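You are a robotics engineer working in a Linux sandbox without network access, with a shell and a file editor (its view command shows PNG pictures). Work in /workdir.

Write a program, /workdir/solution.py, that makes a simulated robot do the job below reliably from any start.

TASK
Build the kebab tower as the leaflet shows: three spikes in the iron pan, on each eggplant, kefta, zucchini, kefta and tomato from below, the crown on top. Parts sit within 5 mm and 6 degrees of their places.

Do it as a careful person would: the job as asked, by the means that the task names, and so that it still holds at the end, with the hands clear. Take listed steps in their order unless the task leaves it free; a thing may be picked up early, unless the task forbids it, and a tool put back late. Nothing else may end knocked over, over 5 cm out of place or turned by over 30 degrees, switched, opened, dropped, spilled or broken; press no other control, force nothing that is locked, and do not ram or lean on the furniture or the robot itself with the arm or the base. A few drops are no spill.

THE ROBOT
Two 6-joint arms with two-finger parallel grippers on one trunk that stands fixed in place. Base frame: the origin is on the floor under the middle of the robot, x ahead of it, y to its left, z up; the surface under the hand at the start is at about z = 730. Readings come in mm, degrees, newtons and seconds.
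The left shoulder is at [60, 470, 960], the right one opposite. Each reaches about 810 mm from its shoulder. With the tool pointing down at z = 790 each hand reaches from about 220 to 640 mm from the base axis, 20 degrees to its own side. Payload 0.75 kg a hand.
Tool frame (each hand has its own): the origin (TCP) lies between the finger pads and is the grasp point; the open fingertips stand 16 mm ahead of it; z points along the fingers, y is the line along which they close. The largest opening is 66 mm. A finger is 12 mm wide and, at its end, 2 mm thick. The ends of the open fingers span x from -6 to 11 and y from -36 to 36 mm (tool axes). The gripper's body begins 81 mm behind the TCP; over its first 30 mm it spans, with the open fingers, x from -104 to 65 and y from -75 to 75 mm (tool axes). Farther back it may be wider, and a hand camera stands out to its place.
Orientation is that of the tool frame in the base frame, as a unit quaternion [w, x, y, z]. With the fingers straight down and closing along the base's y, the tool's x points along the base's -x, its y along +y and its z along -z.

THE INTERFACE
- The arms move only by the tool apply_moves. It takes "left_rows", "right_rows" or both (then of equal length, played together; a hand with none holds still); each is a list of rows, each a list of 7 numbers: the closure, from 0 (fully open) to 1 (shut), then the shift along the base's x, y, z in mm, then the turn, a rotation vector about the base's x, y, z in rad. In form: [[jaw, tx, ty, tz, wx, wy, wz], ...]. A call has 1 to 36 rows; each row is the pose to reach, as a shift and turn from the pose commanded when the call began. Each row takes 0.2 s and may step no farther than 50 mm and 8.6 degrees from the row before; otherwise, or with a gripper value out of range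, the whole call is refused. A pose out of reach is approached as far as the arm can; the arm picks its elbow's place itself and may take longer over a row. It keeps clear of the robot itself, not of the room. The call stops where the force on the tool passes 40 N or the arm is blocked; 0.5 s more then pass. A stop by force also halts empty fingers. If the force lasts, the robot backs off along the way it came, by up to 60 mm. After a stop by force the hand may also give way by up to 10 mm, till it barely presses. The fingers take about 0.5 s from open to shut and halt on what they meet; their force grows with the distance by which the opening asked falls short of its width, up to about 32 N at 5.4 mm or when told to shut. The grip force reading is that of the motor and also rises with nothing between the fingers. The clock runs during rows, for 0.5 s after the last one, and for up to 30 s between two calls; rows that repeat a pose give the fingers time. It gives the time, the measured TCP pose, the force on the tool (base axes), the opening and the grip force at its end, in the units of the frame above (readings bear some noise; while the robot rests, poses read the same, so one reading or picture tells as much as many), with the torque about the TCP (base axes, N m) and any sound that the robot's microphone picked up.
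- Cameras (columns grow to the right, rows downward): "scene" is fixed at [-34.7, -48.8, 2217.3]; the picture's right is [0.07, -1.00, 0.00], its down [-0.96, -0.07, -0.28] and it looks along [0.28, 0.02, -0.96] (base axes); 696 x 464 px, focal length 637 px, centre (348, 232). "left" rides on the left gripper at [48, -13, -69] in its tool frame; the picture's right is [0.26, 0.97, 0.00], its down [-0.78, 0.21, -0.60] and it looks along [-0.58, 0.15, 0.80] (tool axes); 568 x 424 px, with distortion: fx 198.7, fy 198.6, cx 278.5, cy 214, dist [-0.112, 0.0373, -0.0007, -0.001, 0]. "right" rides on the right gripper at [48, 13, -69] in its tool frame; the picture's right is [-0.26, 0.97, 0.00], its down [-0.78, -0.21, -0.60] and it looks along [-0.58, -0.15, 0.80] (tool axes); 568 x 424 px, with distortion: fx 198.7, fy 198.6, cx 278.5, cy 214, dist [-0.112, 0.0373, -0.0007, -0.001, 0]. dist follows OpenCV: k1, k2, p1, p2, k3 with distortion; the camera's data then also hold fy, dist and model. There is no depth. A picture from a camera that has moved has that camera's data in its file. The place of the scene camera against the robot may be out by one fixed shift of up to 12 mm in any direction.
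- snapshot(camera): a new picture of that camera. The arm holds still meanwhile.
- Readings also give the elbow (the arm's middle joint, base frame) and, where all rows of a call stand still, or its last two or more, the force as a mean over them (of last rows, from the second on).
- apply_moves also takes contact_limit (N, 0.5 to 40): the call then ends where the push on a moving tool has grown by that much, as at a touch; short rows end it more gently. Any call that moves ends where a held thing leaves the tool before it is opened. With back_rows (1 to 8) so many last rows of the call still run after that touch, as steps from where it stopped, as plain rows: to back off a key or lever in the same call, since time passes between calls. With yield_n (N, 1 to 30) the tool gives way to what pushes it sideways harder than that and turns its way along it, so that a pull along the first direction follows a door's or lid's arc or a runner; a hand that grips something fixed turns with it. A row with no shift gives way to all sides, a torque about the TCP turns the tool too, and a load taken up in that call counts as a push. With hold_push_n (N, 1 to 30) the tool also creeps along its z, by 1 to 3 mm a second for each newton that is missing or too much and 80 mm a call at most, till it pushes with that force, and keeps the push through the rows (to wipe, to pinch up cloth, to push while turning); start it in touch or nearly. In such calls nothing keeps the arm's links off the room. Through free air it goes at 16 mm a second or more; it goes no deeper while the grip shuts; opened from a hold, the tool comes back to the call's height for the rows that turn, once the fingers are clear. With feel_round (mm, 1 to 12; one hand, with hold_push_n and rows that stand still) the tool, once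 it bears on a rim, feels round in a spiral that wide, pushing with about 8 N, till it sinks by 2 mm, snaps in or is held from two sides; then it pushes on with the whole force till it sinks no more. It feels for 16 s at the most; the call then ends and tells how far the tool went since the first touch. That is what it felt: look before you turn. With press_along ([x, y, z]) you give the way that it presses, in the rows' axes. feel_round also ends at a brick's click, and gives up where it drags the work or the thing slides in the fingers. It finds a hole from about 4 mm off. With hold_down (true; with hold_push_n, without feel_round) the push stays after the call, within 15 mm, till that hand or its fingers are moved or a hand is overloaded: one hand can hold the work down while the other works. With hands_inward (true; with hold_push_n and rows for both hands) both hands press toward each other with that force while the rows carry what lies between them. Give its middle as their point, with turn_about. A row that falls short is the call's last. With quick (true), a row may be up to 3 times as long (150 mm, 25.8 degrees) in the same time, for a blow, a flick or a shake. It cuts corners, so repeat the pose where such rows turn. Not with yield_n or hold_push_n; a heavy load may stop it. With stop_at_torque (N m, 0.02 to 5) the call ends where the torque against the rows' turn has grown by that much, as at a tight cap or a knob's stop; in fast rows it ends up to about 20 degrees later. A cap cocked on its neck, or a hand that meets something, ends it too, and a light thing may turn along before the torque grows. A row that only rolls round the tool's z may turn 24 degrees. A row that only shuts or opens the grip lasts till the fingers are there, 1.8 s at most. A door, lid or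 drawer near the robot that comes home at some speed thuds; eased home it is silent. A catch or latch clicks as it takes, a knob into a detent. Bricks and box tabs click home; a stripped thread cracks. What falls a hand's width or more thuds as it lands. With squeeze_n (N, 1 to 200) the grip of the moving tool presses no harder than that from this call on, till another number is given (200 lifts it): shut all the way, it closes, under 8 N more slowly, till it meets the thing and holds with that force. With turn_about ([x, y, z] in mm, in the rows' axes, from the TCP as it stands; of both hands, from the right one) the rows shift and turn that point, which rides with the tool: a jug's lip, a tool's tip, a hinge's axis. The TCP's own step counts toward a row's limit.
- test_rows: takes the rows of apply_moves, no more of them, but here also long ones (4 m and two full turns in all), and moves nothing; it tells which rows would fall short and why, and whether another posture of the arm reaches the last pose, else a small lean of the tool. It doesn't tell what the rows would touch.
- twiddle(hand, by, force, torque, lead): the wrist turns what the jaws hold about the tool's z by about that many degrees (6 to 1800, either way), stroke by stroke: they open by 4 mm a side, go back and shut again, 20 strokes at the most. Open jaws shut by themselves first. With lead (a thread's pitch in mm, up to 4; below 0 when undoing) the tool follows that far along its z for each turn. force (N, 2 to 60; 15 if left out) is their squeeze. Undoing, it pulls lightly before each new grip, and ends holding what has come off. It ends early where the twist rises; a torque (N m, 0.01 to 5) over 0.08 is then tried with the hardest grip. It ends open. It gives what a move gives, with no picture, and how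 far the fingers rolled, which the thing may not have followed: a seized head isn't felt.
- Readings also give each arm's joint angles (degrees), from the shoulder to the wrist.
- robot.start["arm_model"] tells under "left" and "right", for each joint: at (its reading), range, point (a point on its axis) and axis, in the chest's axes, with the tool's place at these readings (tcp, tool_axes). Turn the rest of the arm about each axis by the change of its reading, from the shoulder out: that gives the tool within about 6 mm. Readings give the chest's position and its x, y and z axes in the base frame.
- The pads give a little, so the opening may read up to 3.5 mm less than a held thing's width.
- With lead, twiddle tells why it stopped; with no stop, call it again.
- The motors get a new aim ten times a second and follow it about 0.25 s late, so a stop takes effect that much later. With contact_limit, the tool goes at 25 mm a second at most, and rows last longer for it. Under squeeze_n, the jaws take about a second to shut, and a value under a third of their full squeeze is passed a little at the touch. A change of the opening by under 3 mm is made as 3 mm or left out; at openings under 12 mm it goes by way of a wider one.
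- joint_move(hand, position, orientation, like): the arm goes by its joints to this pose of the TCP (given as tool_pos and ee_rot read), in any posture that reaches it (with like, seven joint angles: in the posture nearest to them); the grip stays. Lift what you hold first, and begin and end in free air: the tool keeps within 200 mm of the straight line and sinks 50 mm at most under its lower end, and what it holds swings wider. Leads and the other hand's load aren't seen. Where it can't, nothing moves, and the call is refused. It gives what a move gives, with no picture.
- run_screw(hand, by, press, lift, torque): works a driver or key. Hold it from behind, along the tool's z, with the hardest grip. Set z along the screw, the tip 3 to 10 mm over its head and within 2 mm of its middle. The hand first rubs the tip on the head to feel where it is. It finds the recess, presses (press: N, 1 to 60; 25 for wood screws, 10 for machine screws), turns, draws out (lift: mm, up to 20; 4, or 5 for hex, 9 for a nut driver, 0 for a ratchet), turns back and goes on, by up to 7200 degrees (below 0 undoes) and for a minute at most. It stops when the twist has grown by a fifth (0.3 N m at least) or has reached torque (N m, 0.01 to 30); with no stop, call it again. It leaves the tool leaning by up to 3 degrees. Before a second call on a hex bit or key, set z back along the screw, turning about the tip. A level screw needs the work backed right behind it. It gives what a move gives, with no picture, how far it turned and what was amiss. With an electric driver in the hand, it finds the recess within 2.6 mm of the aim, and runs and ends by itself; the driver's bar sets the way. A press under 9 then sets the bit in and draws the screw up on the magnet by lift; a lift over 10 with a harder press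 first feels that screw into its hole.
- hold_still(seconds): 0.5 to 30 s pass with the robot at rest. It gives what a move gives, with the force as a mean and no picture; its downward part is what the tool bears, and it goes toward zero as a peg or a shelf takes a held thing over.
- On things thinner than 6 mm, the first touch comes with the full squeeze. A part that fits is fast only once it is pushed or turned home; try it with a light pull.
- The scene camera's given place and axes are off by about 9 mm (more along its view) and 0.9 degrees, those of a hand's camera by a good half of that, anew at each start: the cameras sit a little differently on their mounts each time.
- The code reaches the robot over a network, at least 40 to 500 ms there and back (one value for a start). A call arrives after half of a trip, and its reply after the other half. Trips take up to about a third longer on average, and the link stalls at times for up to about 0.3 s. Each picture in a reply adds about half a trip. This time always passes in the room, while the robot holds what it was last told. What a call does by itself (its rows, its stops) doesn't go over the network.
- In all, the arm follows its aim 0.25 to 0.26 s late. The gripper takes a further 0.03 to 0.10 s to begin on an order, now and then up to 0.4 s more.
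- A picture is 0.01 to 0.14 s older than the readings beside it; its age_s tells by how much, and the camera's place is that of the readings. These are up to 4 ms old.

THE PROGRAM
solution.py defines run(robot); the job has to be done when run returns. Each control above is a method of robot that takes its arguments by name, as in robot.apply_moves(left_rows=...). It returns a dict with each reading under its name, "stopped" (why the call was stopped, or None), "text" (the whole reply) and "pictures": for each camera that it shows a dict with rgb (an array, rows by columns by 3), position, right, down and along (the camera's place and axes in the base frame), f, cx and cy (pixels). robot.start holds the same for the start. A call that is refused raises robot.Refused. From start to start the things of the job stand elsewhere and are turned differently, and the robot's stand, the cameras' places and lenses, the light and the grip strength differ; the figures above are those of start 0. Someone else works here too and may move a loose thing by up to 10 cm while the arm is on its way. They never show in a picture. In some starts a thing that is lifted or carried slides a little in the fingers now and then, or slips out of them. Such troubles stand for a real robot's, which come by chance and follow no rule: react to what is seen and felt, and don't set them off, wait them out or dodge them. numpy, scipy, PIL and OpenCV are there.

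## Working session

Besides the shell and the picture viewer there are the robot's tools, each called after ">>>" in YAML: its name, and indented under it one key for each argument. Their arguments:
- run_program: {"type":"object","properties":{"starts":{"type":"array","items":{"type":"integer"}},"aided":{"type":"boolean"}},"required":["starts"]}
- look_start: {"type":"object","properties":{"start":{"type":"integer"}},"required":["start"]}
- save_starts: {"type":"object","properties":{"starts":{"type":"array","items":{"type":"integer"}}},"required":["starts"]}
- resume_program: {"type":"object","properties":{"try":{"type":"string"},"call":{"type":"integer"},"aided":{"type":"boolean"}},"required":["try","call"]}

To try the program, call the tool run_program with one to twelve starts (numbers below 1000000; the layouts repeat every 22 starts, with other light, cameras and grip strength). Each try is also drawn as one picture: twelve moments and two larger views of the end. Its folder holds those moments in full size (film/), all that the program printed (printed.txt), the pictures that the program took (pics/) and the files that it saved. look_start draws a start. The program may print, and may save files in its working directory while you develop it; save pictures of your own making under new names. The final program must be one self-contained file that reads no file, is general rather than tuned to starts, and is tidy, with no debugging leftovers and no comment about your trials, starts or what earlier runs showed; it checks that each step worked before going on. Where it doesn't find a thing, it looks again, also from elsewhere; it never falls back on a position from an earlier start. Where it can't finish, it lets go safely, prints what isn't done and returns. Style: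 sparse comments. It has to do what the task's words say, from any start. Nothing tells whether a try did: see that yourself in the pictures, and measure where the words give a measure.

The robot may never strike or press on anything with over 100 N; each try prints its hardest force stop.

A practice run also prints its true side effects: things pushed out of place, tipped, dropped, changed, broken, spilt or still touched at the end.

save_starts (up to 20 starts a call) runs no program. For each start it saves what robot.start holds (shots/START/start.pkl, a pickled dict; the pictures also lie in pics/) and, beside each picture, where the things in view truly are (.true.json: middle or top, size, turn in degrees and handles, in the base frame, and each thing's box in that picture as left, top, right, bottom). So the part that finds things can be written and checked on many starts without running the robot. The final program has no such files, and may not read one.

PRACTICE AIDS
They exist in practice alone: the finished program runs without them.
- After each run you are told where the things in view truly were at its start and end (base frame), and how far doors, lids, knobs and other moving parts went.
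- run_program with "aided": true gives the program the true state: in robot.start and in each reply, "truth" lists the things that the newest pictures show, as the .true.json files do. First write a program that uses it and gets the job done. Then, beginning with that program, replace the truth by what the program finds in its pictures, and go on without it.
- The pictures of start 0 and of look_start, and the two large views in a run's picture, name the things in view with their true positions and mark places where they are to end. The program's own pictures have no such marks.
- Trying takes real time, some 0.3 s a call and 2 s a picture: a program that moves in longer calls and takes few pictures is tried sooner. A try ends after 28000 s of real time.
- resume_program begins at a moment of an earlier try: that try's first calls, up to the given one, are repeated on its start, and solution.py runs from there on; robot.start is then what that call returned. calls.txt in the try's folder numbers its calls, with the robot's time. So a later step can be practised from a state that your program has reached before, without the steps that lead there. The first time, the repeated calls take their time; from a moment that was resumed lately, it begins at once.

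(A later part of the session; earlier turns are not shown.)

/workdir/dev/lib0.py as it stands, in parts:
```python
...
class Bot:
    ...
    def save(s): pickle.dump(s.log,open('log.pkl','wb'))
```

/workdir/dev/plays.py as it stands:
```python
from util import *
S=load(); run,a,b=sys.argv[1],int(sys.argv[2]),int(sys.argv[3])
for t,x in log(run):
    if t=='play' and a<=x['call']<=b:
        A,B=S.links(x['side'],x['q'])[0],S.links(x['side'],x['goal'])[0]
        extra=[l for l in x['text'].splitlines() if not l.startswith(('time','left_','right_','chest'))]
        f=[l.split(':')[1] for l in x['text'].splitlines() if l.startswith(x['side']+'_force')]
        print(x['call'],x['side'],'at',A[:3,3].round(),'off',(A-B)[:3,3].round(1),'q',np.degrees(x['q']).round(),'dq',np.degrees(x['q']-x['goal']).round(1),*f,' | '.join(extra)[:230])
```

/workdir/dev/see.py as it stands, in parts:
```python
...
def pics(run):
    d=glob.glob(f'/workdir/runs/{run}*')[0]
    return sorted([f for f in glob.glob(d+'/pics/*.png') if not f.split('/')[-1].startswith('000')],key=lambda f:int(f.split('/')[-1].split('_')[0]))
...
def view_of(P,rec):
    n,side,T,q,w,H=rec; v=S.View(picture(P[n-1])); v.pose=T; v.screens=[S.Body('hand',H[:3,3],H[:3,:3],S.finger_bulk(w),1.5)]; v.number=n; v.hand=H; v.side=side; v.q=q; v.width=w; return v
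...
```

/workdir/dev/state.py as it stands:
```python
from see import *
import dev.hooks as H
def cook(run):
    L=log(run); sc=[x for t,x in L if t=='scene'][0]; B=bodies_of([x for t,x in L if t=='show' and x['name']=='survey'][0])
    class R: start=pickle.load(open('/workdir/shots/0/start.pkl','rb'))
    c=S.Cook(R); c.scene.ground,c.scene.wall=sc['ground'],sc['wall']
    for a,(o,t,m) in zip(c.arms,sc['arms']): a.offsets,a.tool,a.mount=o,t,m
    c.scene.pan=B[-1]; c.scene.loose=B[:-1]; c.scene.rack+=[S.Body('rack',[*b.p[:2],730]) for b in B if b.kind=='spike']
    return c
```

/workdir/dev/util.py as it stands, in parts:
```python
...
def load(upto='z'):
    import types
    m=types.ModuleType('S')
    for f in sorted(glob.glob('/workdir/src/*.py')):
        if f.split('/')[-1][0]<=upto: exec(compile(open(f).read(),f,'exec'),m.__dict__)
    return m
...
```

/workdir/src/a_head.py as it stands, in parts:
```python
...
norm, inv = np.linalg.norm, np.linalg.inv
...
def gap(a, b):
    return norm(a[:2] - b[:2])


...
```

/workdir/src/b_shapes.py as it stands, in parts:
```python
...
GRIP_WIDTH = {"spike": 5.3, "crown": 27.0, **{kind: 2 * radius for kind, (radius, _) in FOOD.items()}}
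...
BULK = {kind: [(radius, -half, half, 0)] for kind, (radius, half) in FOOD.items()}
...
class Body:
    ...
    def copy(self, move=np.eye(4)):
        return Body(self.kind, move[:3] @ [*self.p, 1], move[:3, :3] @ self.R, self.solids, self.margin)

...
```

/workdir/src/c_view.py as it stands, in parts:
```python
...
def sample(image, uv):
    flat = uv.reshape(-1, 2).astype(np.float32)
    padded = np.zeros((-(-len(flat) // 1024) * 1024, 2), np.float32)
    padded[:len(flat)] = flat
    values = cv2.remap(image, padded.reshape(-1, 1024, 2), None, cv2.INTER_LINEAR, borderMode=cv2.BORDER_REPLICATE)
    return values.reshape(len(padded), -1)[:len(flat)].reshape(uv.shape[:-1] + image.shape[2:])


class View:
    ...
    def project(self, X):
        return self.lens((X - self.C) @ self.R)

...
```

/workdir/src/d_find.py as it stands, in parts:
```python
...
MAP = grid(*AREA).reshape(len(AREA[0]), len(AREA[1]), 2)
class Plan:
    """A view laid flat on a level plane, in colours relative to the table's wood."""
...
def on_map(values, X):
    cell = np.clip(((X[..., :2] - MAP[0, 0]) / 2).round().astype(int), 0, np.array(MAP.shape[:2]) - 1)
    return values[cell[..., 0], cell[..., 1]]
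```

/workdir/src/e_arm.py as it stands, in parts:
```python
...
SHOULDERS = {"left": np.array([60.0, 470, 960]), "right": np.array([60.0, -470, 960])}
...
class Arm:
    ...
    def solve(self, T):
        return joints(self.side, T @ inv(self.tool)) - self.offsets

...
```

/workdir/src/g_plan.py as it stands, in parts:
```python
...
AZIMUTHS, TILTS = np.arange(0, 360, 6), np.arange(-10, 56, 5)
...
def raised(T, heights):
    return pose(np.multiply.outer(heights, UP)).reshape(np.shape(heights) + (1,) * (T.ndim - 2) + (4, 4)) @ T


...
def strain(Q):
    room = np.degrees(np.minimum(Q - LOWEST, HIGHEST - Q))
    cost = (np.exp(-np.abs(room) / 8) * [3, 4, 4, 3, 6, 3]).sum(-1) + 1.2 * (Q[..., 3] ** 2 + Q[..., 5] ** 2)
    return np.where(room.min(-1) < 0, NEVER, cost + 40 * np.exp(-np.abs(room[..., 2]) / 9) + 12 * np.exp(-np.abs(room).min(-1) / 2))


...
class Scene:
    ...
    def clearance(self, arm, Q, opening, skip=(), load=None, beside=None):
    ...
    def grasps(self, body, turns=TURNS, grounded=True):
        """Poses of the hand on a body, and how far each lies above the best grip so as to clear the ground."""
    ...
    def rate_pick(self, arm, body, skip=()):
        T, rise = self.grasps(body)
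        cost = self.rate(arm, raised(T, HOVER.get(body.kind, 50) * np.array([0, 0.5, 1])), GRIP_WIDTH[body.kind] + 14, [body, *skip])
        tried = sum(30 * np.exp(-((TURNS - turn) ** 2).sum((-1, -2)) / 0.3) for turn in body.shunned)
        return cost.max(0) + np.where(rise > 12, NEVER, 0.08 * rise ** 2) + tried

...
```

```bash
cd /workdir && sed -n '76,104p' runs/014_start11/notes.txt | cut -c1-200 | grep -v "found \(kefta\|tomato\|zucc\|egg\)"; python3 dev/see.py 014_start11 p36,p37,p108,p171 0 1.1 2
```

```text
[c122 p51 43s] found spike [ 496.16 -134.76  734.08] lean 0.19 score 0.96
[c122 p51 43s] found crown [ 638.35 -435.61  728.47] lean 0.7 score 0.89
[c122 p51 43s] FETCH spike 2 [ 496.16 -134.76  734.08] costs [1.31]
[c122 p51 43s]   pick right heading 36.32 tilt 30.0 rise 0.0
[c124 p52 43s]   confirm spike [ 0.85 -0.44 -0.45] lean 0.25 score 0.94
[c126 p53 43s]   confirm spike [ 0.64  0.45 -1.27] lean 0.39 score 0.93
[c128 p53 43s]   gripped 4.6 of 5.3 miss [ 0.26 -0.17 -0.04] 29.2
[c130 p54 43s]   in hand 1 [ 59.86  -0.42 107.56] [-0.5 -0.   0. ] lean 0.53 score 0.91 width 4.6
[c130 p54 43s]   approach cost 0.52 height 0.0 heading 48.3 [46.35 27.23 95.77 -1.2  30.6  -4.3 ]
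[c134 p56 44s]   in hand 1 [ 59.86  -0.42 108.06] [0.  0.  0.5] lean 0.14 score 0.91 width 4.6
[c134 p56 44s]   measure side shift [0.57 0.95 0.06] base moved [-0.01 -0.2  -0.86] lean 0.29 0.59 scores [0.92 0.9  0.76 0.74]
[c134 p56 44s]   miss [ 0.37  0.32 34.2 ] above 27.0 force [5.7, 6.3, -1.6]
[c137 p58 44s]   in hand 1 [ 59.69  -0.23 107.95] [0. 0. 0.] lean 0.21 score 0.92 width 4.9
[c137 p58 44s]   measure side shift [1.44 0.85 1.75] base moved [ 0.28 -0.12  0.76] lean 0.45 0.53 scores [0.88 0.87 0.78 0.75]
[c137 p58 44s]   miss [ 0.93  0.33 10.79] above 27.0 force [0.5, 1.6, 1.9]
[c142 p60 44s]   PLACED spike [ 0.38  0.39 -1.26] 0.34 [0.92 0.76] ['eggplant', 'eggplant']
[c142 p60 45s] FETCH eggplant 0 [500.3  297.79 748.24] costs [18.16 18.15 16.63 17.19 17.19 15.36 23.96 18.63 22.13]
[c142 p60 45s]   pick left heading -84.11 tilt 35.0 rise 3.42
[c144 p61 46s]   confirm eggplant [1.04 1.22 2.26] lean 0.35 score 0.89
```

View /workdir/v/a.png

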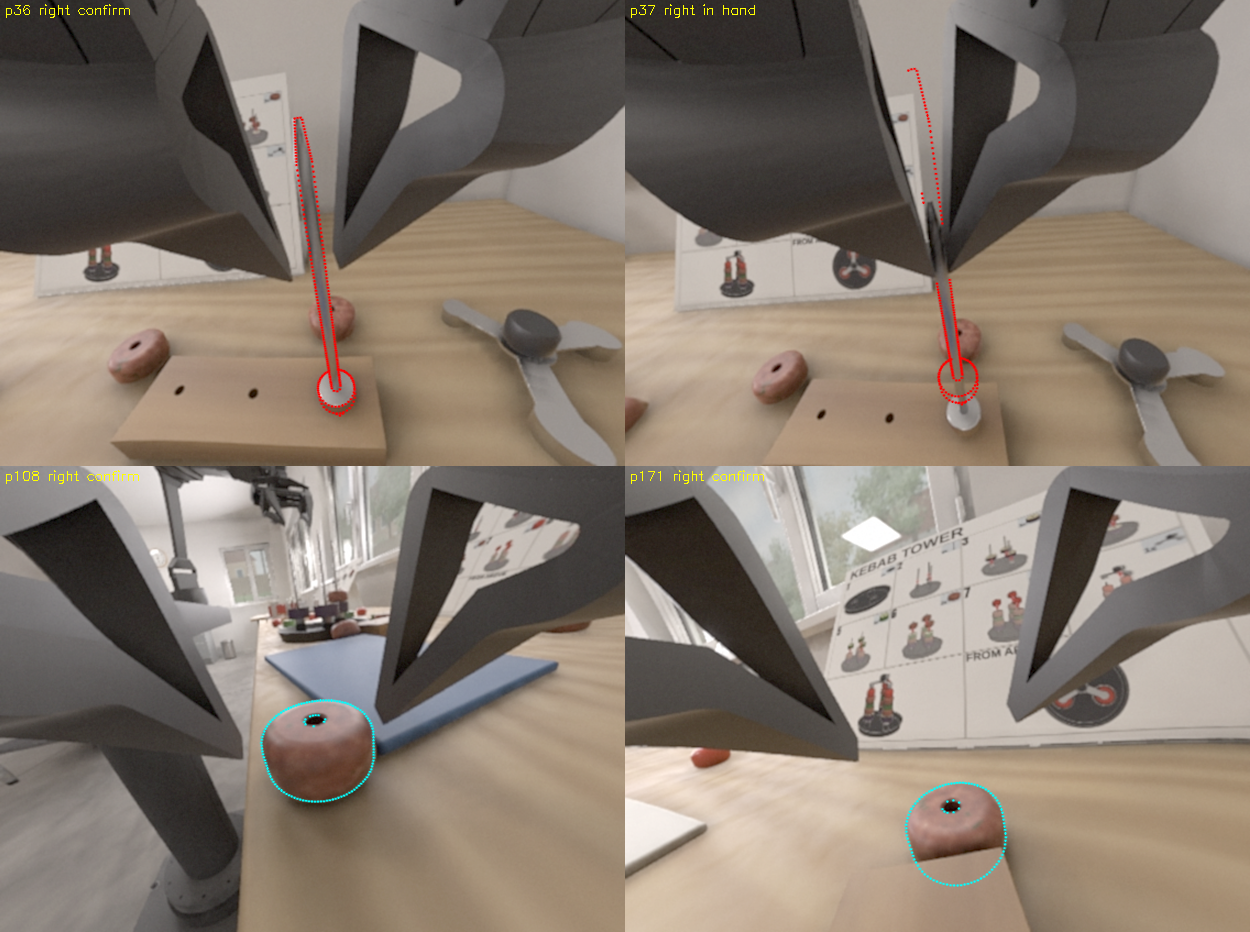

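```bash
cd /workdir && python3 dev/plays.py 014_start11 240 260 | cut -c1-170; sed -n 43,50p runs/014_start9/notes.txt | cut -c1-150;  grep -n "in hand" runs/014_start9/notes.txt | head -3 | cut -c1-150
cat > dev/t22.py <<'E'
from state import *
import cv2
ims=[]
for run,xy in (('014_start10',(736,-228)),('014_start15',(676,94))):
    c=cook(run); sc=c.scene
    b=min(sc.loose,key=lambda b:S.gap(b.p,np.array(xy))); print(run,b.kind,b.p,b.lean,'wall',S.on_map(sc.wall,b.p),'pan',sc.pan.p)
    for arm in c.arms:
        T,rise=sc.grasps(b); TT=S.raised(T,50*np.array([0,.5,1])); Q=arm.solve(TT); st=S.strain(Q).max(0)
        cl=sc.clearance(arm,Q,S.GRIP_WIDTH[b.kind]+14,[b]).min(0)
        print(arm.side,'reachable',(st<S.NEVER).sum(),'min strain',st.min(),'best clearance',cl[st<S.NEVER].max() if (st<S.NEVER).any() else None,'rate',sc.rate_pick(arm,b).min())
        ok=np.argwhere(st<S.NEVER); ok=ok[np.argsort(-cl[st<S.NEVER])][:6]
        for i,j in ok: print('   ',S.AZIMUTHS[i],S.TILTS[j],round(st[i,j],1),round(cl[i,j],1),round(rise[i,j],1))
    im=np.dstack([(sc.wall==0)*200,(sc.ground>731)*120,0*sc.wall]).astype(np.uint8).copy()
    for o in sc.bodies:
        p=((o.p[:2]-S.MAP[0,0])/2).astype(int); cv2.circle(im,(int(p[1]),int(p[0])),int(S.BULK[o.kind][0][0]/2),(255,255,255) if o is not b else (0,0,255),1)
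    ims.append(im[::-1,::-1])
    ims.append(np.array(Image.open(f'/workdir/runs/{run}/pics/000_scene.png').convert('RGB').resize((im.shape[1],int(im.shape[1]*464/696)))))
Image.fromarray(np.hstack([np.vstack(ims[:2]),np.vstack(ims[2:])])).save('/workdir/v/a.png')
E
cd dev && python3 t22.py
```

```text
240 right at [ 339. -419.  770.] off [0.6 0.1 0.6] q [ 31.  30. 123. -36.  59. 152.] dq [-0.1  0.1 -0.4  0.3  0.5 -0.3]  [-2.8, -1.6, 3.0] right joints allow a turn about
242 right at [ 344. -415.  764.] off [6.1 3.9 4.6] q [ 32.  31. 122. -37.  57. 154.] dq [ 0.3 -0.7 -0.5 -0.5  0.1  0.8]  [2.6, 2.9, 15.2] right joints allow a turn about 
243 right at [ 344. -415.  764.] off [6.3 3.9 4.6] q [ 32.  31. 122. -38.  57. 154.] dq [ 0.3 -0.7 -0.5 -0.6  0.1  0.8]  [3.5, 2.1, 11.9] right joints allow a turn about 
244 right at [ 344. -415.  764.] off [6.2 4.2 4.6] q [ 32.  31. 122. -37.  57. 154.] dq [ 0.3 -0.7 -0.6 -0.4  0.2  0.8]  [5.3, 3.8, 13.6] right joints allow a turn about 
245 right at [ 310. -430.  829.] off [-0.1  0.2 -0.5] q [ 15.  19. 120.  -8.  72.   3.] dq [ 0.2  0.2 -0.  -0.1  0.   0.3]  [-4.3, -1.7, 0.6] right joints allow a turn ab
246 right at [ 325. -418.  805.] off [-0.5  0.7 -0.6] q [  -3.   25.  118.   20.   70. -157.] dq [ 0.2 -0.1  0.3 -0.1 -0.4  0.1]  [1.0, -0.4, 2.0] right joints allow a tu
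248 right at [ 326. -420.  768.] off [-0.7 -0.7  0.6] q [  -2.   32.  116.   19.   65. -156.] dq [-0.1 -0.2  0.2 -0.1 -0.1  0.1]  [-3.0, -0.2, 3.7] right joints allow a t
250 right at [ 332. -420.  760.] off [ 6.5 -0.6  4.3] q [  -4.   33.  116.   23.   64. -163.] dq [-0.4 -0.8 -0.4  0.5  0.  -0.8]  [4.5, -2.1, 13.2] right joints allow a t
251 right at [ 332. -420.  760.] off [ 6.4 -0.8  4.4] q [  -4.   33.  116.   23.   64. -162.] dq [-0.4 -0.8 -0.3  0.6  0.  -0.6]  [7.8, -0.8, 12.9] right joints allow a t
252 right at [ 331. -419.  760.] off [ 5.3 -0.3  4.4] q [  -4.   33.  116.   23.   64. -163.] dq [-0.4 -0.8 -0.3  0.6  0.1 -0.8]  [5.6, -1.1, 13.2] right joints allow a t
253 right at [ 323. -411.  806.] off [-0.4  0.8  0.4] q [  -9.   14.  136.   42.   48. -138.] dq [ 0.2 -0.3  0.2  0.1 -0.2 -0. ]  [5.2, -0.4, -3.6] right joints allow a t
255 right at [ 323. -408.  766.] off [-0.1  1.  -0.3] q [  -9.   23.  136.   50.   43. -148.] dq [ 0.2  0.   0.1  0.2 -0.1  0. ]  [-2.4, 0.6, 3.1] right joints allow a tu
257 right at [ 329. -409.  759.] off [ 5.4 -0.3  2.7] q [ -10.   24.  136.   53.   42. -152.] dq [-0.1 -0.5 -0.2  0.9 -0.1 -1. ]  [5.6, -0.5, 8.2] right joints allow a tu
258 right at [ 328. -409.  759.] off [ 4.3 -0.4  3. ] q [ -10.   24.  136.   52.   42. -151.] dq [-0.1 -0.6 -0.2  0.4 -0.  -0.7]  [5.2, -0.8, 7.1] right joints allow a tu
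259 right at [ 328. -410.  759.] off [ 4.6 -1.4  2.2] q [ -10.   24.  136.   52.   42. -151.] dq [-0.2 -0.4 -0.3  0.4 -0.  -0.9]  [4.1, 0.6, 5.8] right joints allow a tur
260 right at [ 667. -304.  799.] off [ 0.  -0.4  0.3] q [ 18.  51.  63. -14.  42.  18.] dq [ 0.  -0.1  0.2 -0.4 -0.2  0.6]  [-4.6, -2.5, 2.1] right joints allow a turn ab
[c55 p25 27s]   measure side shift [-1.25 -2.59  3.33] base moved [-0.26 -0.16 -0.2 ] lean 0.51 0.29 scores [0.84 0.74 0.86 0.73]
[c55 p25 27s]   miss [0.33 1.36 9.02] above 27.0 force [2.1, 1.8, 2.3]
[c60 p27 27s]   PLACED spike [ 1.4   2.37 -3.9 ] 0.44 [0.84 0.79] ['eggplant', 'eggplant']
[c60 p27 27s] FETCH spike 0 [ 571.91 -268.81  734.14] costs [2.67 1.93 3.09 2.36]
[c60 p27 27s]   pick right heading -6.14 tilt 30.0 rise 0.0
[c62 p28 28s]   confirm spike [0.05 0.59 0.45] lean 0.07 score 0.89
[c62 p28 28s]   confirm kefta [ 0.76  0.37 -0.48] lean 0.27 score 0.98
[c62 p28 28s]   confirm spike [-0.65  1.09  0.41] lean 0.23 score 0.87
31:[c42 p17 26s]   in hand 3 [ 59.1    0.05 106.92] [0. 0. 0.] lean 0.36 score 0.65 width 4.9
33:[c46 p19 26s]   in hand 3 [ 71.87   0.5  120.47] [12.77  0.45 13.54] lean 1.68 score 0.69 width 4.9
36:[c49 p21 27s]   in hand 1 [ 73.2    0.44 121.27] [ 1.5 -0.   0.5] lean 0.23 score 0.88 width 4.9
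014_start10 kefta [ 740.03 -222.02  743.22] 1.2245751537374991 wall 113.03096920755833 pan [467.83   5.69 728.89]
left reachable 0 min strain 10000.0 best clearance None rate 10000.0
right reachable 0 min strain 10000.0 best clearance None rate 10000.0
014_start15 eggplant [679.44  95.04 740.58] 0.7234648295080573 wall 54.147945482723536 pan [533.13 -39.89 729.79]
left reachable 0 min strain 10000.0 best clearance None rate 10000.0
right reachable 0 min strain 10000.0 best clearance None rate 10000.0
```

View /workdir/v/a.png

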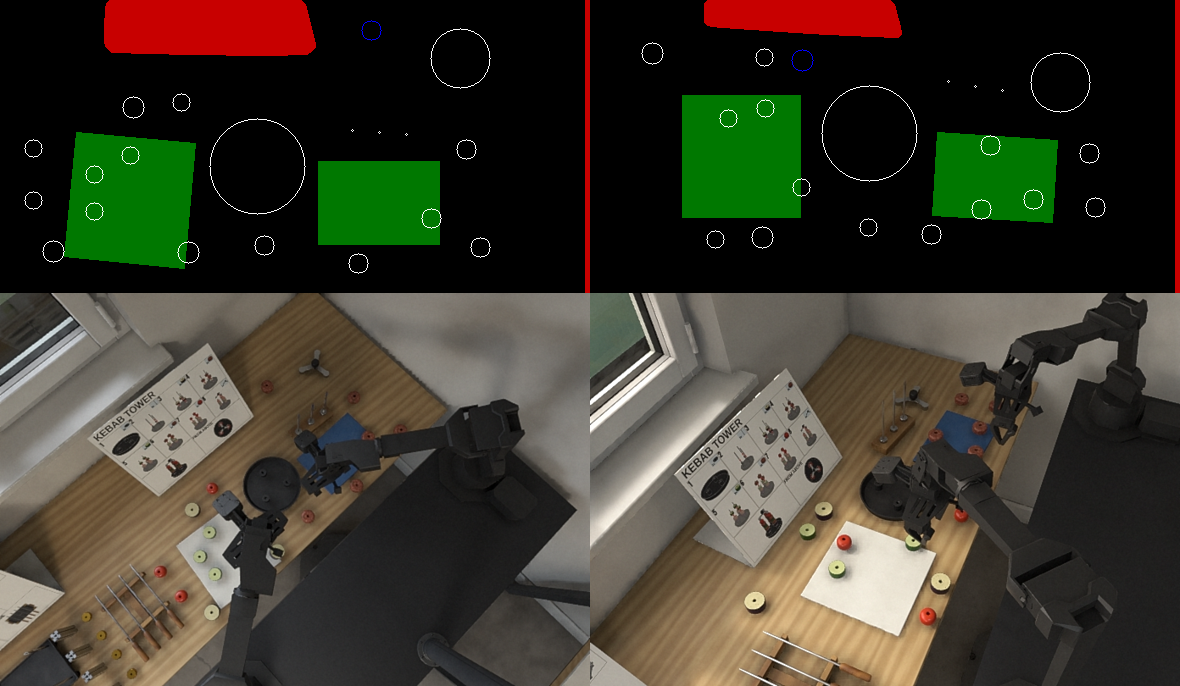

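```bash
cd /workdir && cat > dev/t23.py <<'E'
from state import *
st=pickle.load(open('/workdir/shots/0/start.pkl','rb'))
m=st['arm_model']['right']
print(m.keys() if isinstance(m,dict) else type(m))
for j in (m['joints'] if 'joints' in m else m): print({k:j[k] for k in ('at','range')})
# distance of each loose thing from nearest shoulder over all layouts
for s in range(20):
    T={}
    for f in glob.glob(f'/workdir/shots/{s}/pics/*.true.json'):
        j=json.load(open(f)); j=j if isinstance(j,list) else j.get('things',j)
        for t in j:
            if 'middle' in t: T[tuple(t['middle'])]=t.get('name')
    d=sorted((round(min(S.gap(np.array(p),sh) for sh in S.SHOULDERS.values())),n[:6]) for p,n in T.items() if any(w in n for w in('eggplant round','kefta patty','zucchini round','small tomato','crown')))
    print(s,d[-3:],d[0])
q2=[]
for d in glob.glob('/workdir/runs/01[24]_*/log.pkl'):
    for t,x in pickle.load(open(d,'rb')):
        if t=='play': q2.append((*np.degrees([x['q'][1],x['goal'][1],x['command'][1]]),'out of reach' in x['text']))
q2=np.array(q2); print(q2[np.argsort(-q2[:,1])][:12])
E
cd dev && python3 t23.py
```

```text
dict_keys(['at', 'range', 'point', 'axis', 'slides', 'tcp', 'tool_axes'])Traceback (most recent call last):
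  File "/workdir/dev/t23.py", line 5, in <module>
    for j in (m['joints'] if 'joints' in m else m): print({k:j[k] for k in ('at','range')})
                                                             ~^^^
TypeError: string indices must be integers, not 'str'
```

```bash
cd /workdir/dev && sed -i "s/^for j in (m\['joints'\].*/print(m['range'],m['slides'])/" t23.py && python3 t23.py
```

```text
dict_keys(['at', 'range', 'point', 'axis', 'slides', 'tcp', 'tool_axes'])
[[-175.0, 175.0], [-104.0, 70.0], [0.0, 0.0], [2.0, 178.0], [-175.0, 175.0], [-105.0, 126.0], [-175.0, 175.0]] [False, False, False, False, False, False, False]Traceback (most recent call last):
  File "/workdir/dev/t23.py", line 14, in <module>
    print(s,d[-3:],d[0])
                   ~^^^
IndexError: list index out of range
```

```bash
cd /workdir/dev && head -c 600 $(ls ../shots/0/pics/*scene*.true.json); echo; cat mock.py | head -40
```

```text
{"time_s": 0.0, "things": [{"name": "iron drip pan", "centre": [496.0, 5.0, 745.0], "size": [192.0, 192.0, 30.0], "yaw": -81.0, "tilt": 0, "foot_top_z": [730.0, 760.0], "box": [295, 141, 373, 216]}, {"name": "steel spike", "centre": [571.0, -156.0, 820.0], "size": [22.0, 22.0, 172.0], "yaw": -81.0, "tilt": 0, "foot_top_z": [734.0, 906.0], "box": [399, 127, 411, 158]}, {"name": "steel spike", "centre": [579.0, -211.0, 820.0], "size": [22.0, 22.0, 172.0], "yaw": -81.0, "tilt": 0, "foot_top_z": [734.0, 906.0], "box": [422, 125, 435, 156]}, {"name": "steel spike", "centre": [588.0, -265.0, 820.0],
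# planner dry run on true layouts with an ideal arm and no vision
from util import *
import dev.hooks as H, traceback
S=load(); KN={'egg':'eggplant','zuc':'zucchini','kef':'kefta','sma':'tomato','ste':'spike'}
class Fake:
    Refused=KeyError
    def __init__(s,st):
        s.start=st; s.T={}; s.w={'left':66,'right':66}; s.rows=0; s.hold={}
        for h in s.w:
            w,x,y,z=st[h+'_ee_rot']; s.T[h]=S.pose(st[h+'_tool_pos'],S.Rotation.from_quat([x,y,z,w]).as_matrix())
    def reply(s):
        r={'stopped':None,'text':''}
        for h,T in s.T.items():
            x,y,z,w=S.Rotation.from_matrix(T[:3,:3]).as_quat(); r.update({h+'_ee_rot':[w,x,y,z],h+'_tool_pos':T[:3,3],h+'_grip_width':s.w[h],h+'_joint angles':[0]*7,h+'_force':0,h+'_grip_force':0})
        return r
    def apply_moves(s,**k):
        for h in s.w:
            if h+'_rows' in k:
                R=np.array(k[h+'_rows']); assert len(R)<=36; s.rows+=len(R)
                d=np.diff(np.vstack([np.zeros(7),R]),axis=0); assert S.norm(d[:,1:4],axis=1).max()<46,('step',d)
                M=S.rot(np.vstack([np.zeros(3),R[:,4:]])); a=np.degrees(S.norm(S.turn_of(M[1:]@M[:-1].transpose(0,2,1)),axis=1)).max(); assert a<8,a
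                s.T[h]=S.pose(s.T[h][:3,3]+R[-1,1:4],M[-1]@s.T[h][:3,:3]); s.w[h]=66*(1-R[-1,0]) if R[-1,0]<1 else s.next
        return s.reply()
    def joint_move(s,**k): return s.reply()
S.Arm.give=lambda s,q:(q*0,q*0)
class C(S.Cook):
    def confirm(s,v,b,r): s.arms[0].robot.next=S.GRIP_WIDTH[b.kind]-1; return True
    def follow_load(s,a,v): pass
    def notice(s,*a): pass
    def look_again(s): raise KeyError([n for n in H.NOTES if 'TROUBLE' in n])
    def seated(s,v,kind,k): t=s.seat(kind,k); s.scene.stacks[k].append(S.Body(kind,t.p,t.R)); return True
    def measure(s,a,k):
        seat=s.seat(a.load.kind,k); return seat,(a.load.p-seat.p)@seat.R
class V: screens=[]
S.Arm.look=lambda s:V(); S.refine=lambda *a,**k:0; S.support=lambda *a:0; S.show=lambda *a:0
for s in map(int,sys.argv[1:]):
    H.NOTES.clear(); r=Fake(pickle.load(open(f'/workdir/shots/{s}/start.pkl','rb'))); c=C(r); sc=c.scene; t0=time.time()
    for t in truth(s):
        p=np.array(t['centre'],float); k=KN.get(t['name'][:3])
        if t['name'][:3]=='iro': sc.pan=S.Body('pan',[*p[:2],730],S.spin(t['yaw']-30))
```

```bash
cd /workdir/dev && sed -i "s/'middle' in t/'centre' in t/; s/t\['middle'\]/t['centre']/" t23.py && python3 t23.py | tail -32; sed -n 40,70p mock.py
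```

```text
0 [(496, 'zucchi'), (503, 'kefta '), (586, 'zucchi')] (254, 'eggpla')
1 [(523, 'kefta '), (642, 'zucchi'), (691, 'kefta ')] (224, 'eggpla')
2 [(481, 'zucchi'), (524, 'eggpla'), (685, 'zucchi')] (231, 'small ')
3 [(523, 'kefta '), (555, 'zucchi'), (687, 'zucchi')] (302, 'eggpla')
4 [(511, 'kefta '), (628, 'kefta '), (643, 'kefta ')] (275, 'kefta ')
5 [(520, 'kefta '), (544, 'eggpla'), (605, 'kefta ')] (257, 'kefta ')
6 [(588, 'kefta '), (600, 'zucchi'), (687, 'zucchi')] (227, 'kefta ')
7 [(533, 'zucchi'), (599, 'eggpla'), (684, 'kefta ')] (309, 'kefta ')
8 [(538, 'kefta '), (620, 'eggpla'), (662, 'kefta ')] (233, 'kefta ')
9 [(514, 'eggpla'), (553, 'eggpla'), (642, 'kefta ')] (244, 'kefta ')
10 [(518, 'kefta '), (570, 'eggpla'), (718, 'kefta ')] (243, 'kefta ')
11 [(632, 'kefta '), (664, 'kefta '), (709, 'kefta ')] (272, 'kefta ')
12 [(480, 'zucchi'), (515, 'eggpla'), (640, 'kefta ')] (238, 'kefta ')
13 [(520, 'zucchi'), (534, 'zucchi'), (654, 'kefta ')] (301, 'kefta ')
14 [(622, 'kefta '), (663, 'kefta '), (663, 'zucchi')] (333, 'kefta ')
15 [(637, 'eggpla'), (691, 'zucchi'), (722, 'eggpla')] (323, 'kefta ')
16 [(535, 'kefta '), (666, 'kefta '), (680, 'zucchi')] (292, 'kefta ')
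17 [(555, 'kefta '), (565, 'zucchi'), (682, 'zucchi')] (286, 'kefta ')
18 [(532, 'kefta '), (574, 'zucchi'), (591, 'eggpla')] (277, 'eggpla')
19 [(609, 'eggpla'), (656, 'zucchi'), (664, 'kefta ')] (249, 'kefta ')
[[66.89 67.22 66.71  0.  ]
 [65.85 65.85 65.34  0.  ]
 [65.76 65.83 65.33  0.  ]
 [65.9  65.82 65.31  0.  ]
 [64.3  65.6  65.08  0.  ]
 [65.38 65.22 64.71  0.  ]
 [63.62 64.77 62.14  0.  ]
 [64.45 64.46 63.96  0.  ]
 [61.38 64.31 61.68  0.  ]
 [63.96 64.11 63.61  0.  ]
 [63.66 63.94 63.43  0.  ]
 [63.98 63.91 63.41  0.  ]]
        if t['name'][:3]=='iro': sc.pan=S.Body('pan',[*p[:2],730],S.spin(t['yaw']-30))
        elif k=='spike' and t['size'][2]==172: sc.loose.append(S.Body(k,[*p[:2],734])); sc.rack.append(S.Body('rack',[*p[:2],730]))
        elif k in S.FOOD: sc.loose.append(S.Body(k,[*p[:2],730+S.FOOD[k][1]]))
    sp=[b for b in sc.loose if b.kind=='spike']
    if len(sp)==2: sc.loose.append(S.Body('spike',sp[1].p+(sp[1].p-sp[0].p)*(1 if S.gap(sp[0].p,sp[1].p)<70 else -.5)))
    sc.loose.append(S.Body('crown',[650,-450,730],S.spin(17*s)))
    rng=np.random.default_rng(s)
    for k,n in (('eggplant',3),('zucchini',3),('tomato',3),('kefta',6)):
        while sum(b.kind==k for b in sc.loose)<n:
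            p=np.array([rng.uniform(280,640),rng.uniform(100,420),730+S.FOOD[k][1]])
            if all(b.distance(p)>50 for b in sc.bodies): sc.loose.append(S.Body(k,p))
    c.survey=lambda:[c.travel(a,S.rest_pose(a)) for a in c.arms]
    try: S.print=lambda *a:0; c.build(); res='ok'
    except S.Trouble as e: res=str(e)
    except KeyError as e: res=str(e); pickle.dump(([(b.kind,b.pose) for b in sc.loose],),open(f'/tmp/mock{s}.pkl','wb'))
    except Exception: res=traceback.format_exc()
    hs=[int(float(n.split('height ')[1].split()[0])) for n in H.NOTES if 'approach' in n]
    print(s,res,'relays',sum('RELAY' in n for n in H.NOTES),'rows',r.rows,'t',int(time.time()-t0),hs,flush=True)
    open(f'/tmp/mock{s}.txt','w').write('\n'.join(H.NOTES))
```

```bash
cd /workdir/dev && cat > t24.py <<'E'
from state import *
import cv2
ims=[]
for run in sys.argv[1:]:
    c=cook(run); sc=c.scene; P=pics(run); x=[x for t,x in log(run) if t=='show' and x['name']=='survey'][0]
    V=[view_of(P,r) for r in x['views']]; tot=0; w=0
    for v in V:
        p=S.Plan(v,8); ww=(p.seen*np.minimum(1,(300/S.norm(p.X-v.C,axis=-1))**8))[...,None]
        tot=tot+ww*S.sample(v.rgb.astype(np.float32),v.project(p.X)); w=w+ww
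    im=np.ascontiguousarray((tot/(w+1e-9)).astype(np.uint8))
    for m,col in (((sc.ground>731),(255,0,0)),(sc.wall==0,(255,255,0))):
        cv2.drawContours(im,cv2.findContours(m.astype(np.uint8),cv2.RETR_LIST,cv2.CHAIN_APPROX_NONE)[0],-1,col,1)
    ims.append(im[::-1,::-1])
Image.fromarray(np.vstack([np.hstack(ims[i:i+2]) for i in range(0,len(ims),2)])).save('/workdir/v/a.png')
E
python3 t24.py 014_start{8,9,10,11,12,13,14,15}
```

```text
(no output)
```

View /workdir/v/a.png

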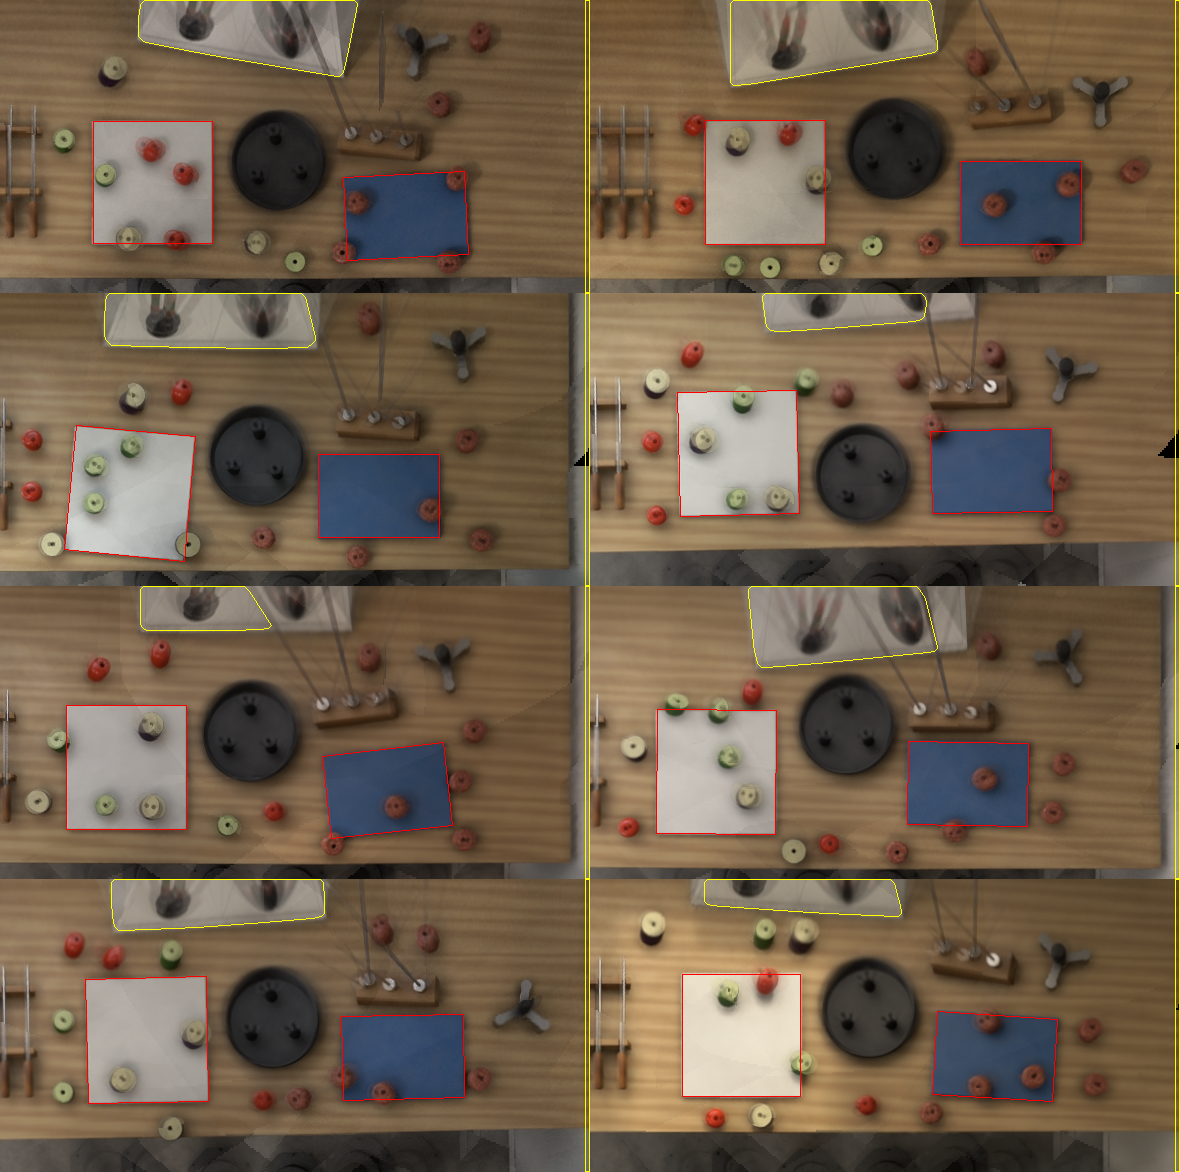

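```bash
cd /workdir/dev && cat > slides.py <<'E'
# in-hand shifts: stage (1 = after lift, 2 = after carry, 3.. = at the seat)
import sys,re,glob,numpy as np
for pre in sys.argv[1:]:
  for f in sorted(glob.glob(f'/workdir/runs/{pre}*/notes.txt')):
    out=[]; kind=None; n=0; k=0
    for l in open(f):
        if 'FETCH' in l: kind=l.split('FETCH ')[1].split()[0]; n+=1
        if 'gripped' in l: k=0
        if 'in hand' in l and 'score' in l:
            k+=1; m=re.findall(r'\[([^\]]*)\]',l); d=np.array(m[2].split(),float); sc=float(l.split('score ')[1].split()[0]); lean=float(l.split('lean ')[1].split()[0])
            if np.linalg.norm(d)>(2 if k==1 else 1.5) or sc<0.62: out.append(f'{kind[:3]}#{n}.{k} {m[0].split()[1]} {d.round(1)} L{lean:.0f} s{sc}')
    print(f.split('/')[-2],'; '.join(out))
E
python3 slides.py 014; head -c 400 ../runs/012_start0/notes.txt >/dev/null; grep -h -m3 "in hand" ../runs/012_start0/notes.txt
```

```text
014_start10 
014_start11 spi#3.1 p37 [-1.6 -0.7  0.9] L2 s0.49; kef#8.1 p92 [-2.  -0.2  1. ] L15 s0.81
014_start12 kef#8.1 p82 [-5.  -0.4  2.7] L20 s0.93
014_start13 spi#1.2 p19 [ 1.5 -1.7 -5.8] L8 s0.37; spi#1.3 p28 [ 2.2 -3.  -1.3] L5 s0.44; spi#1.4 p37 [ 1.9 -1.7  0.1] L1 s0.56; spi#1.5 p46 [-0.   0.   0.1] L1 s0.55
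014_start14 spi#2.1 p28 [ 0.5  0.  -2. ] L0 s0.89; kef#7.2 p75 [ 2.2 -0.2  4. ] L4 s0.75
014_start15 egg#4.1 p52 [-1.5 -0.4  1.5] L1 s0.86
014_start8 spi#1.1 p17 [0.5 0.  2. ] L0 s0.85
014_start9 spi#1.2 p19 [12.8  0.4 13.5] L2 s0.69; spi#1.3 p21 [ 1.5 -0.   0.5] L0 s0.88; spi#2.3 p34 [ 4.9  0.  -1. ] L1 s0.8; tom#16.1 p160 [-0.7  0.2  2. ] L1 s0.96
[c42 p17 21s]   in hand 2 [ 71.    -0.1  101.49] [0. 0. 0.] lean 0.3 score 0.84 width 4.6
[c46 p19 22s]   in hand 2 [ 71.12  -0.1  100.78] [ 0.12 -0.   -0.7 ] lean 1.28 score 0.81 width 4.6
[c49 p21 22s]   in hand 2 [ 71.93   0.25 100.77] [ 0.6  -0.    0.29] lean 1.37 score 0.89 width 4.6
```

```bash
cd /workdir && for s in 8 9 10 11 12 14 15; do grep "approach" runs/014_start$s/notes.txt | sed 's/.*height \([0-9]*\).*/\1/' | tr '\n' ' '; echo; done; sed -n '70,84p' runs/014_start12/notes.txt | cut -c1-200 | grep -v "in hand\|confirm"; sed -n '205,213p;308,322p' runs/014_start8/notes.txt | cut -c1-200
```

```text
0 0 0 77 29 41 5 17 17 41 17 17 16 16 16 15 15 15 0 
0 0 0 65 29 41 41 17 17 17 17 17 16 16 16 15 15 15 0 
0 0 0 77 29 29 66 17 17 29 17 17 27 16 
0 0 0 0 29 41 29 54 17 17 17 17 17 16 
0 0 0 89 29 29 78 17 17 41 17 17 27 16 16 15 15 15 0 
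0 0 0 113 29 29 54 17 17 54 17 54 16 16 16 15 15 15 0 
0 0 0 89 29 
[c95 p41 29s] FETCH eggplant 2 [355.55 217.45 747.5 ] costs [25.62 30.69 28.5  16.18 21.91 19.59 18.45 23.27 21.17]
[c95 p41 29s]   pick left heading -130.82 tilt 35.0 rise 4.54
[c101 p43 30s]   gripped 45.3 of 46 miss [ 0.24 -1.19  0.74] 4.4
[c103 p44 30s]   approach cost 16.97 height 89.29 heading -60.49 [-39.18  56.57  57.24 -20.79  35.72  35.55]
[c108 p46 31s]   measure side shift [-0.88  0.78 -0.78] base moved [ 0.09  1.4  -0.16] lean 0.34 0.16 scores [0.89 0.91 0.82 0.76]
[c108 p46 31s]   miss [  0.65  -0.69 159.81] above 149.5 force [11.6, -9.3, 0.4]
[c111 p48 31s]   measure side shift [0.07 0.82 2.06] base moved [ 0.92  0.5  -0.12] lean 0.52 0.57 scores [0.91 0.8  0.84 0.75]
[c111 p48 31s]   miss [  1.48   0.5  134.47] above 149.5 force [2.1, -2.0, 2.6]
[c113 p48 31s] SOUND ['heard: thud']
[c116 p50 31s]   PLACED eggplant [ 2.07 -1.73 -2.4 ] 1.49 [0.77 0.88] ['eggplant', 'eggplant']
[c284 p126 62s]   miss [ 1.12  0.16 88.35] above 103.5 force [1.8, 0.4, 2.8]
[c289 p128 62s]   PLACED zucchini [ 0.42  0.22 -2.82] 0.28 [0.89 0.97] ['zucchini', 'zucchini']
[c289 p128 63s] FETCH kefta 0 [ 276.72 -379.13  745.87] costs [15.95 24.7  16.02 12.8  22.07 12.99 12.31 21.8  12.5 ]
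[c289 p128 63s]   pick right heading 135.18 tilt 30.0 rise 3.62
[c291 p129 63s]   confirm kefta [ 0.47 -0.27  2.2 ] lean 20.32 score 0.96
[c291 p129 63s] TROUBLE there is no room for this grip on the kefta
[c291 p129 64s] FETCH kefta 0 [ 391.53 -196.44  748.59] costs [15.95 26.84 16.02 12.8  23.44 12.99 12.31 23.16 12.5 ]
[c291 p129 64s]   pick right heading 105.88 tilt 30.0 rise 3.5
[c293 p130 64s]   confirm kefta [-0.54 -2.06  2.09] lean 1.44 score 0.95
[c429 p191 78s] FETCH crown 3 [ 701.92 -320.46  728.73] costs [4.58]
[c429 p191 78s]   pick right heading -1.42 tilt 35.0 rise 0.0
[c431 p192 78s]   confirm crown [-9.93  2.71 -0.25] lean 0.31 score 0.27
[c431 p192 79s] found crown [ 725.44 -388.12  727.77] lean 0.74 score 0.91
[c431 p192 79s] TROUBLE the crown is not where it was
[c431 p192 79s] FETCH crown 3 [ 725.44 -388.12  727.77] costs [4.75]
[c431 p192 79s]   pick right heading -2.87 tilt 35.0 rise 0.0
[c433 p193 79s]   confirm crown [ 0.36 -0.81 -0.36] lean 0.8 score 0.89
[c435 p194 79s]   confirm crown [-0.12  0.28 -0.04] lean 1.02 score 0.83
[c437 p194 79s]   gripped 27.0 of 27.0 miss [-0.08 -1.05 -0.69] 24.1
[c439 p195 79s]   in hand 1 [19.79  0.15 31.54] [ 0.66  0.15 -0.09] lean 1.27 score 0.75 width 27.0
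[c439 p195 79s]   approach cost 1.41 height 0.0 heading 73.56 [ 39.34  31.51  74.28  26.83  47.42 -45.12]
[c444 p197 87s]   in hand 1 [19.61 -0.08 31.71] [-0.18 -0.23  0.17] lean 0.14 score 0.72 width 27.0
[c444 p197 87s]   measure side shift [-0.82 -0.79 -0.81] base moved [-0.4  -0.31 -0.05] [-2.64  0.39 -0.04] [-0.73 -0.14  0.  ] lean 0.19 0.59 scores [0.74 0.8  0.71 0.   0.8  0.92 0.   0.38]
[c444 p197 87s]   miss [ 1.51 -1.01 25.67] above 19.0 force [-6.0, -5.4, -1.8]
```

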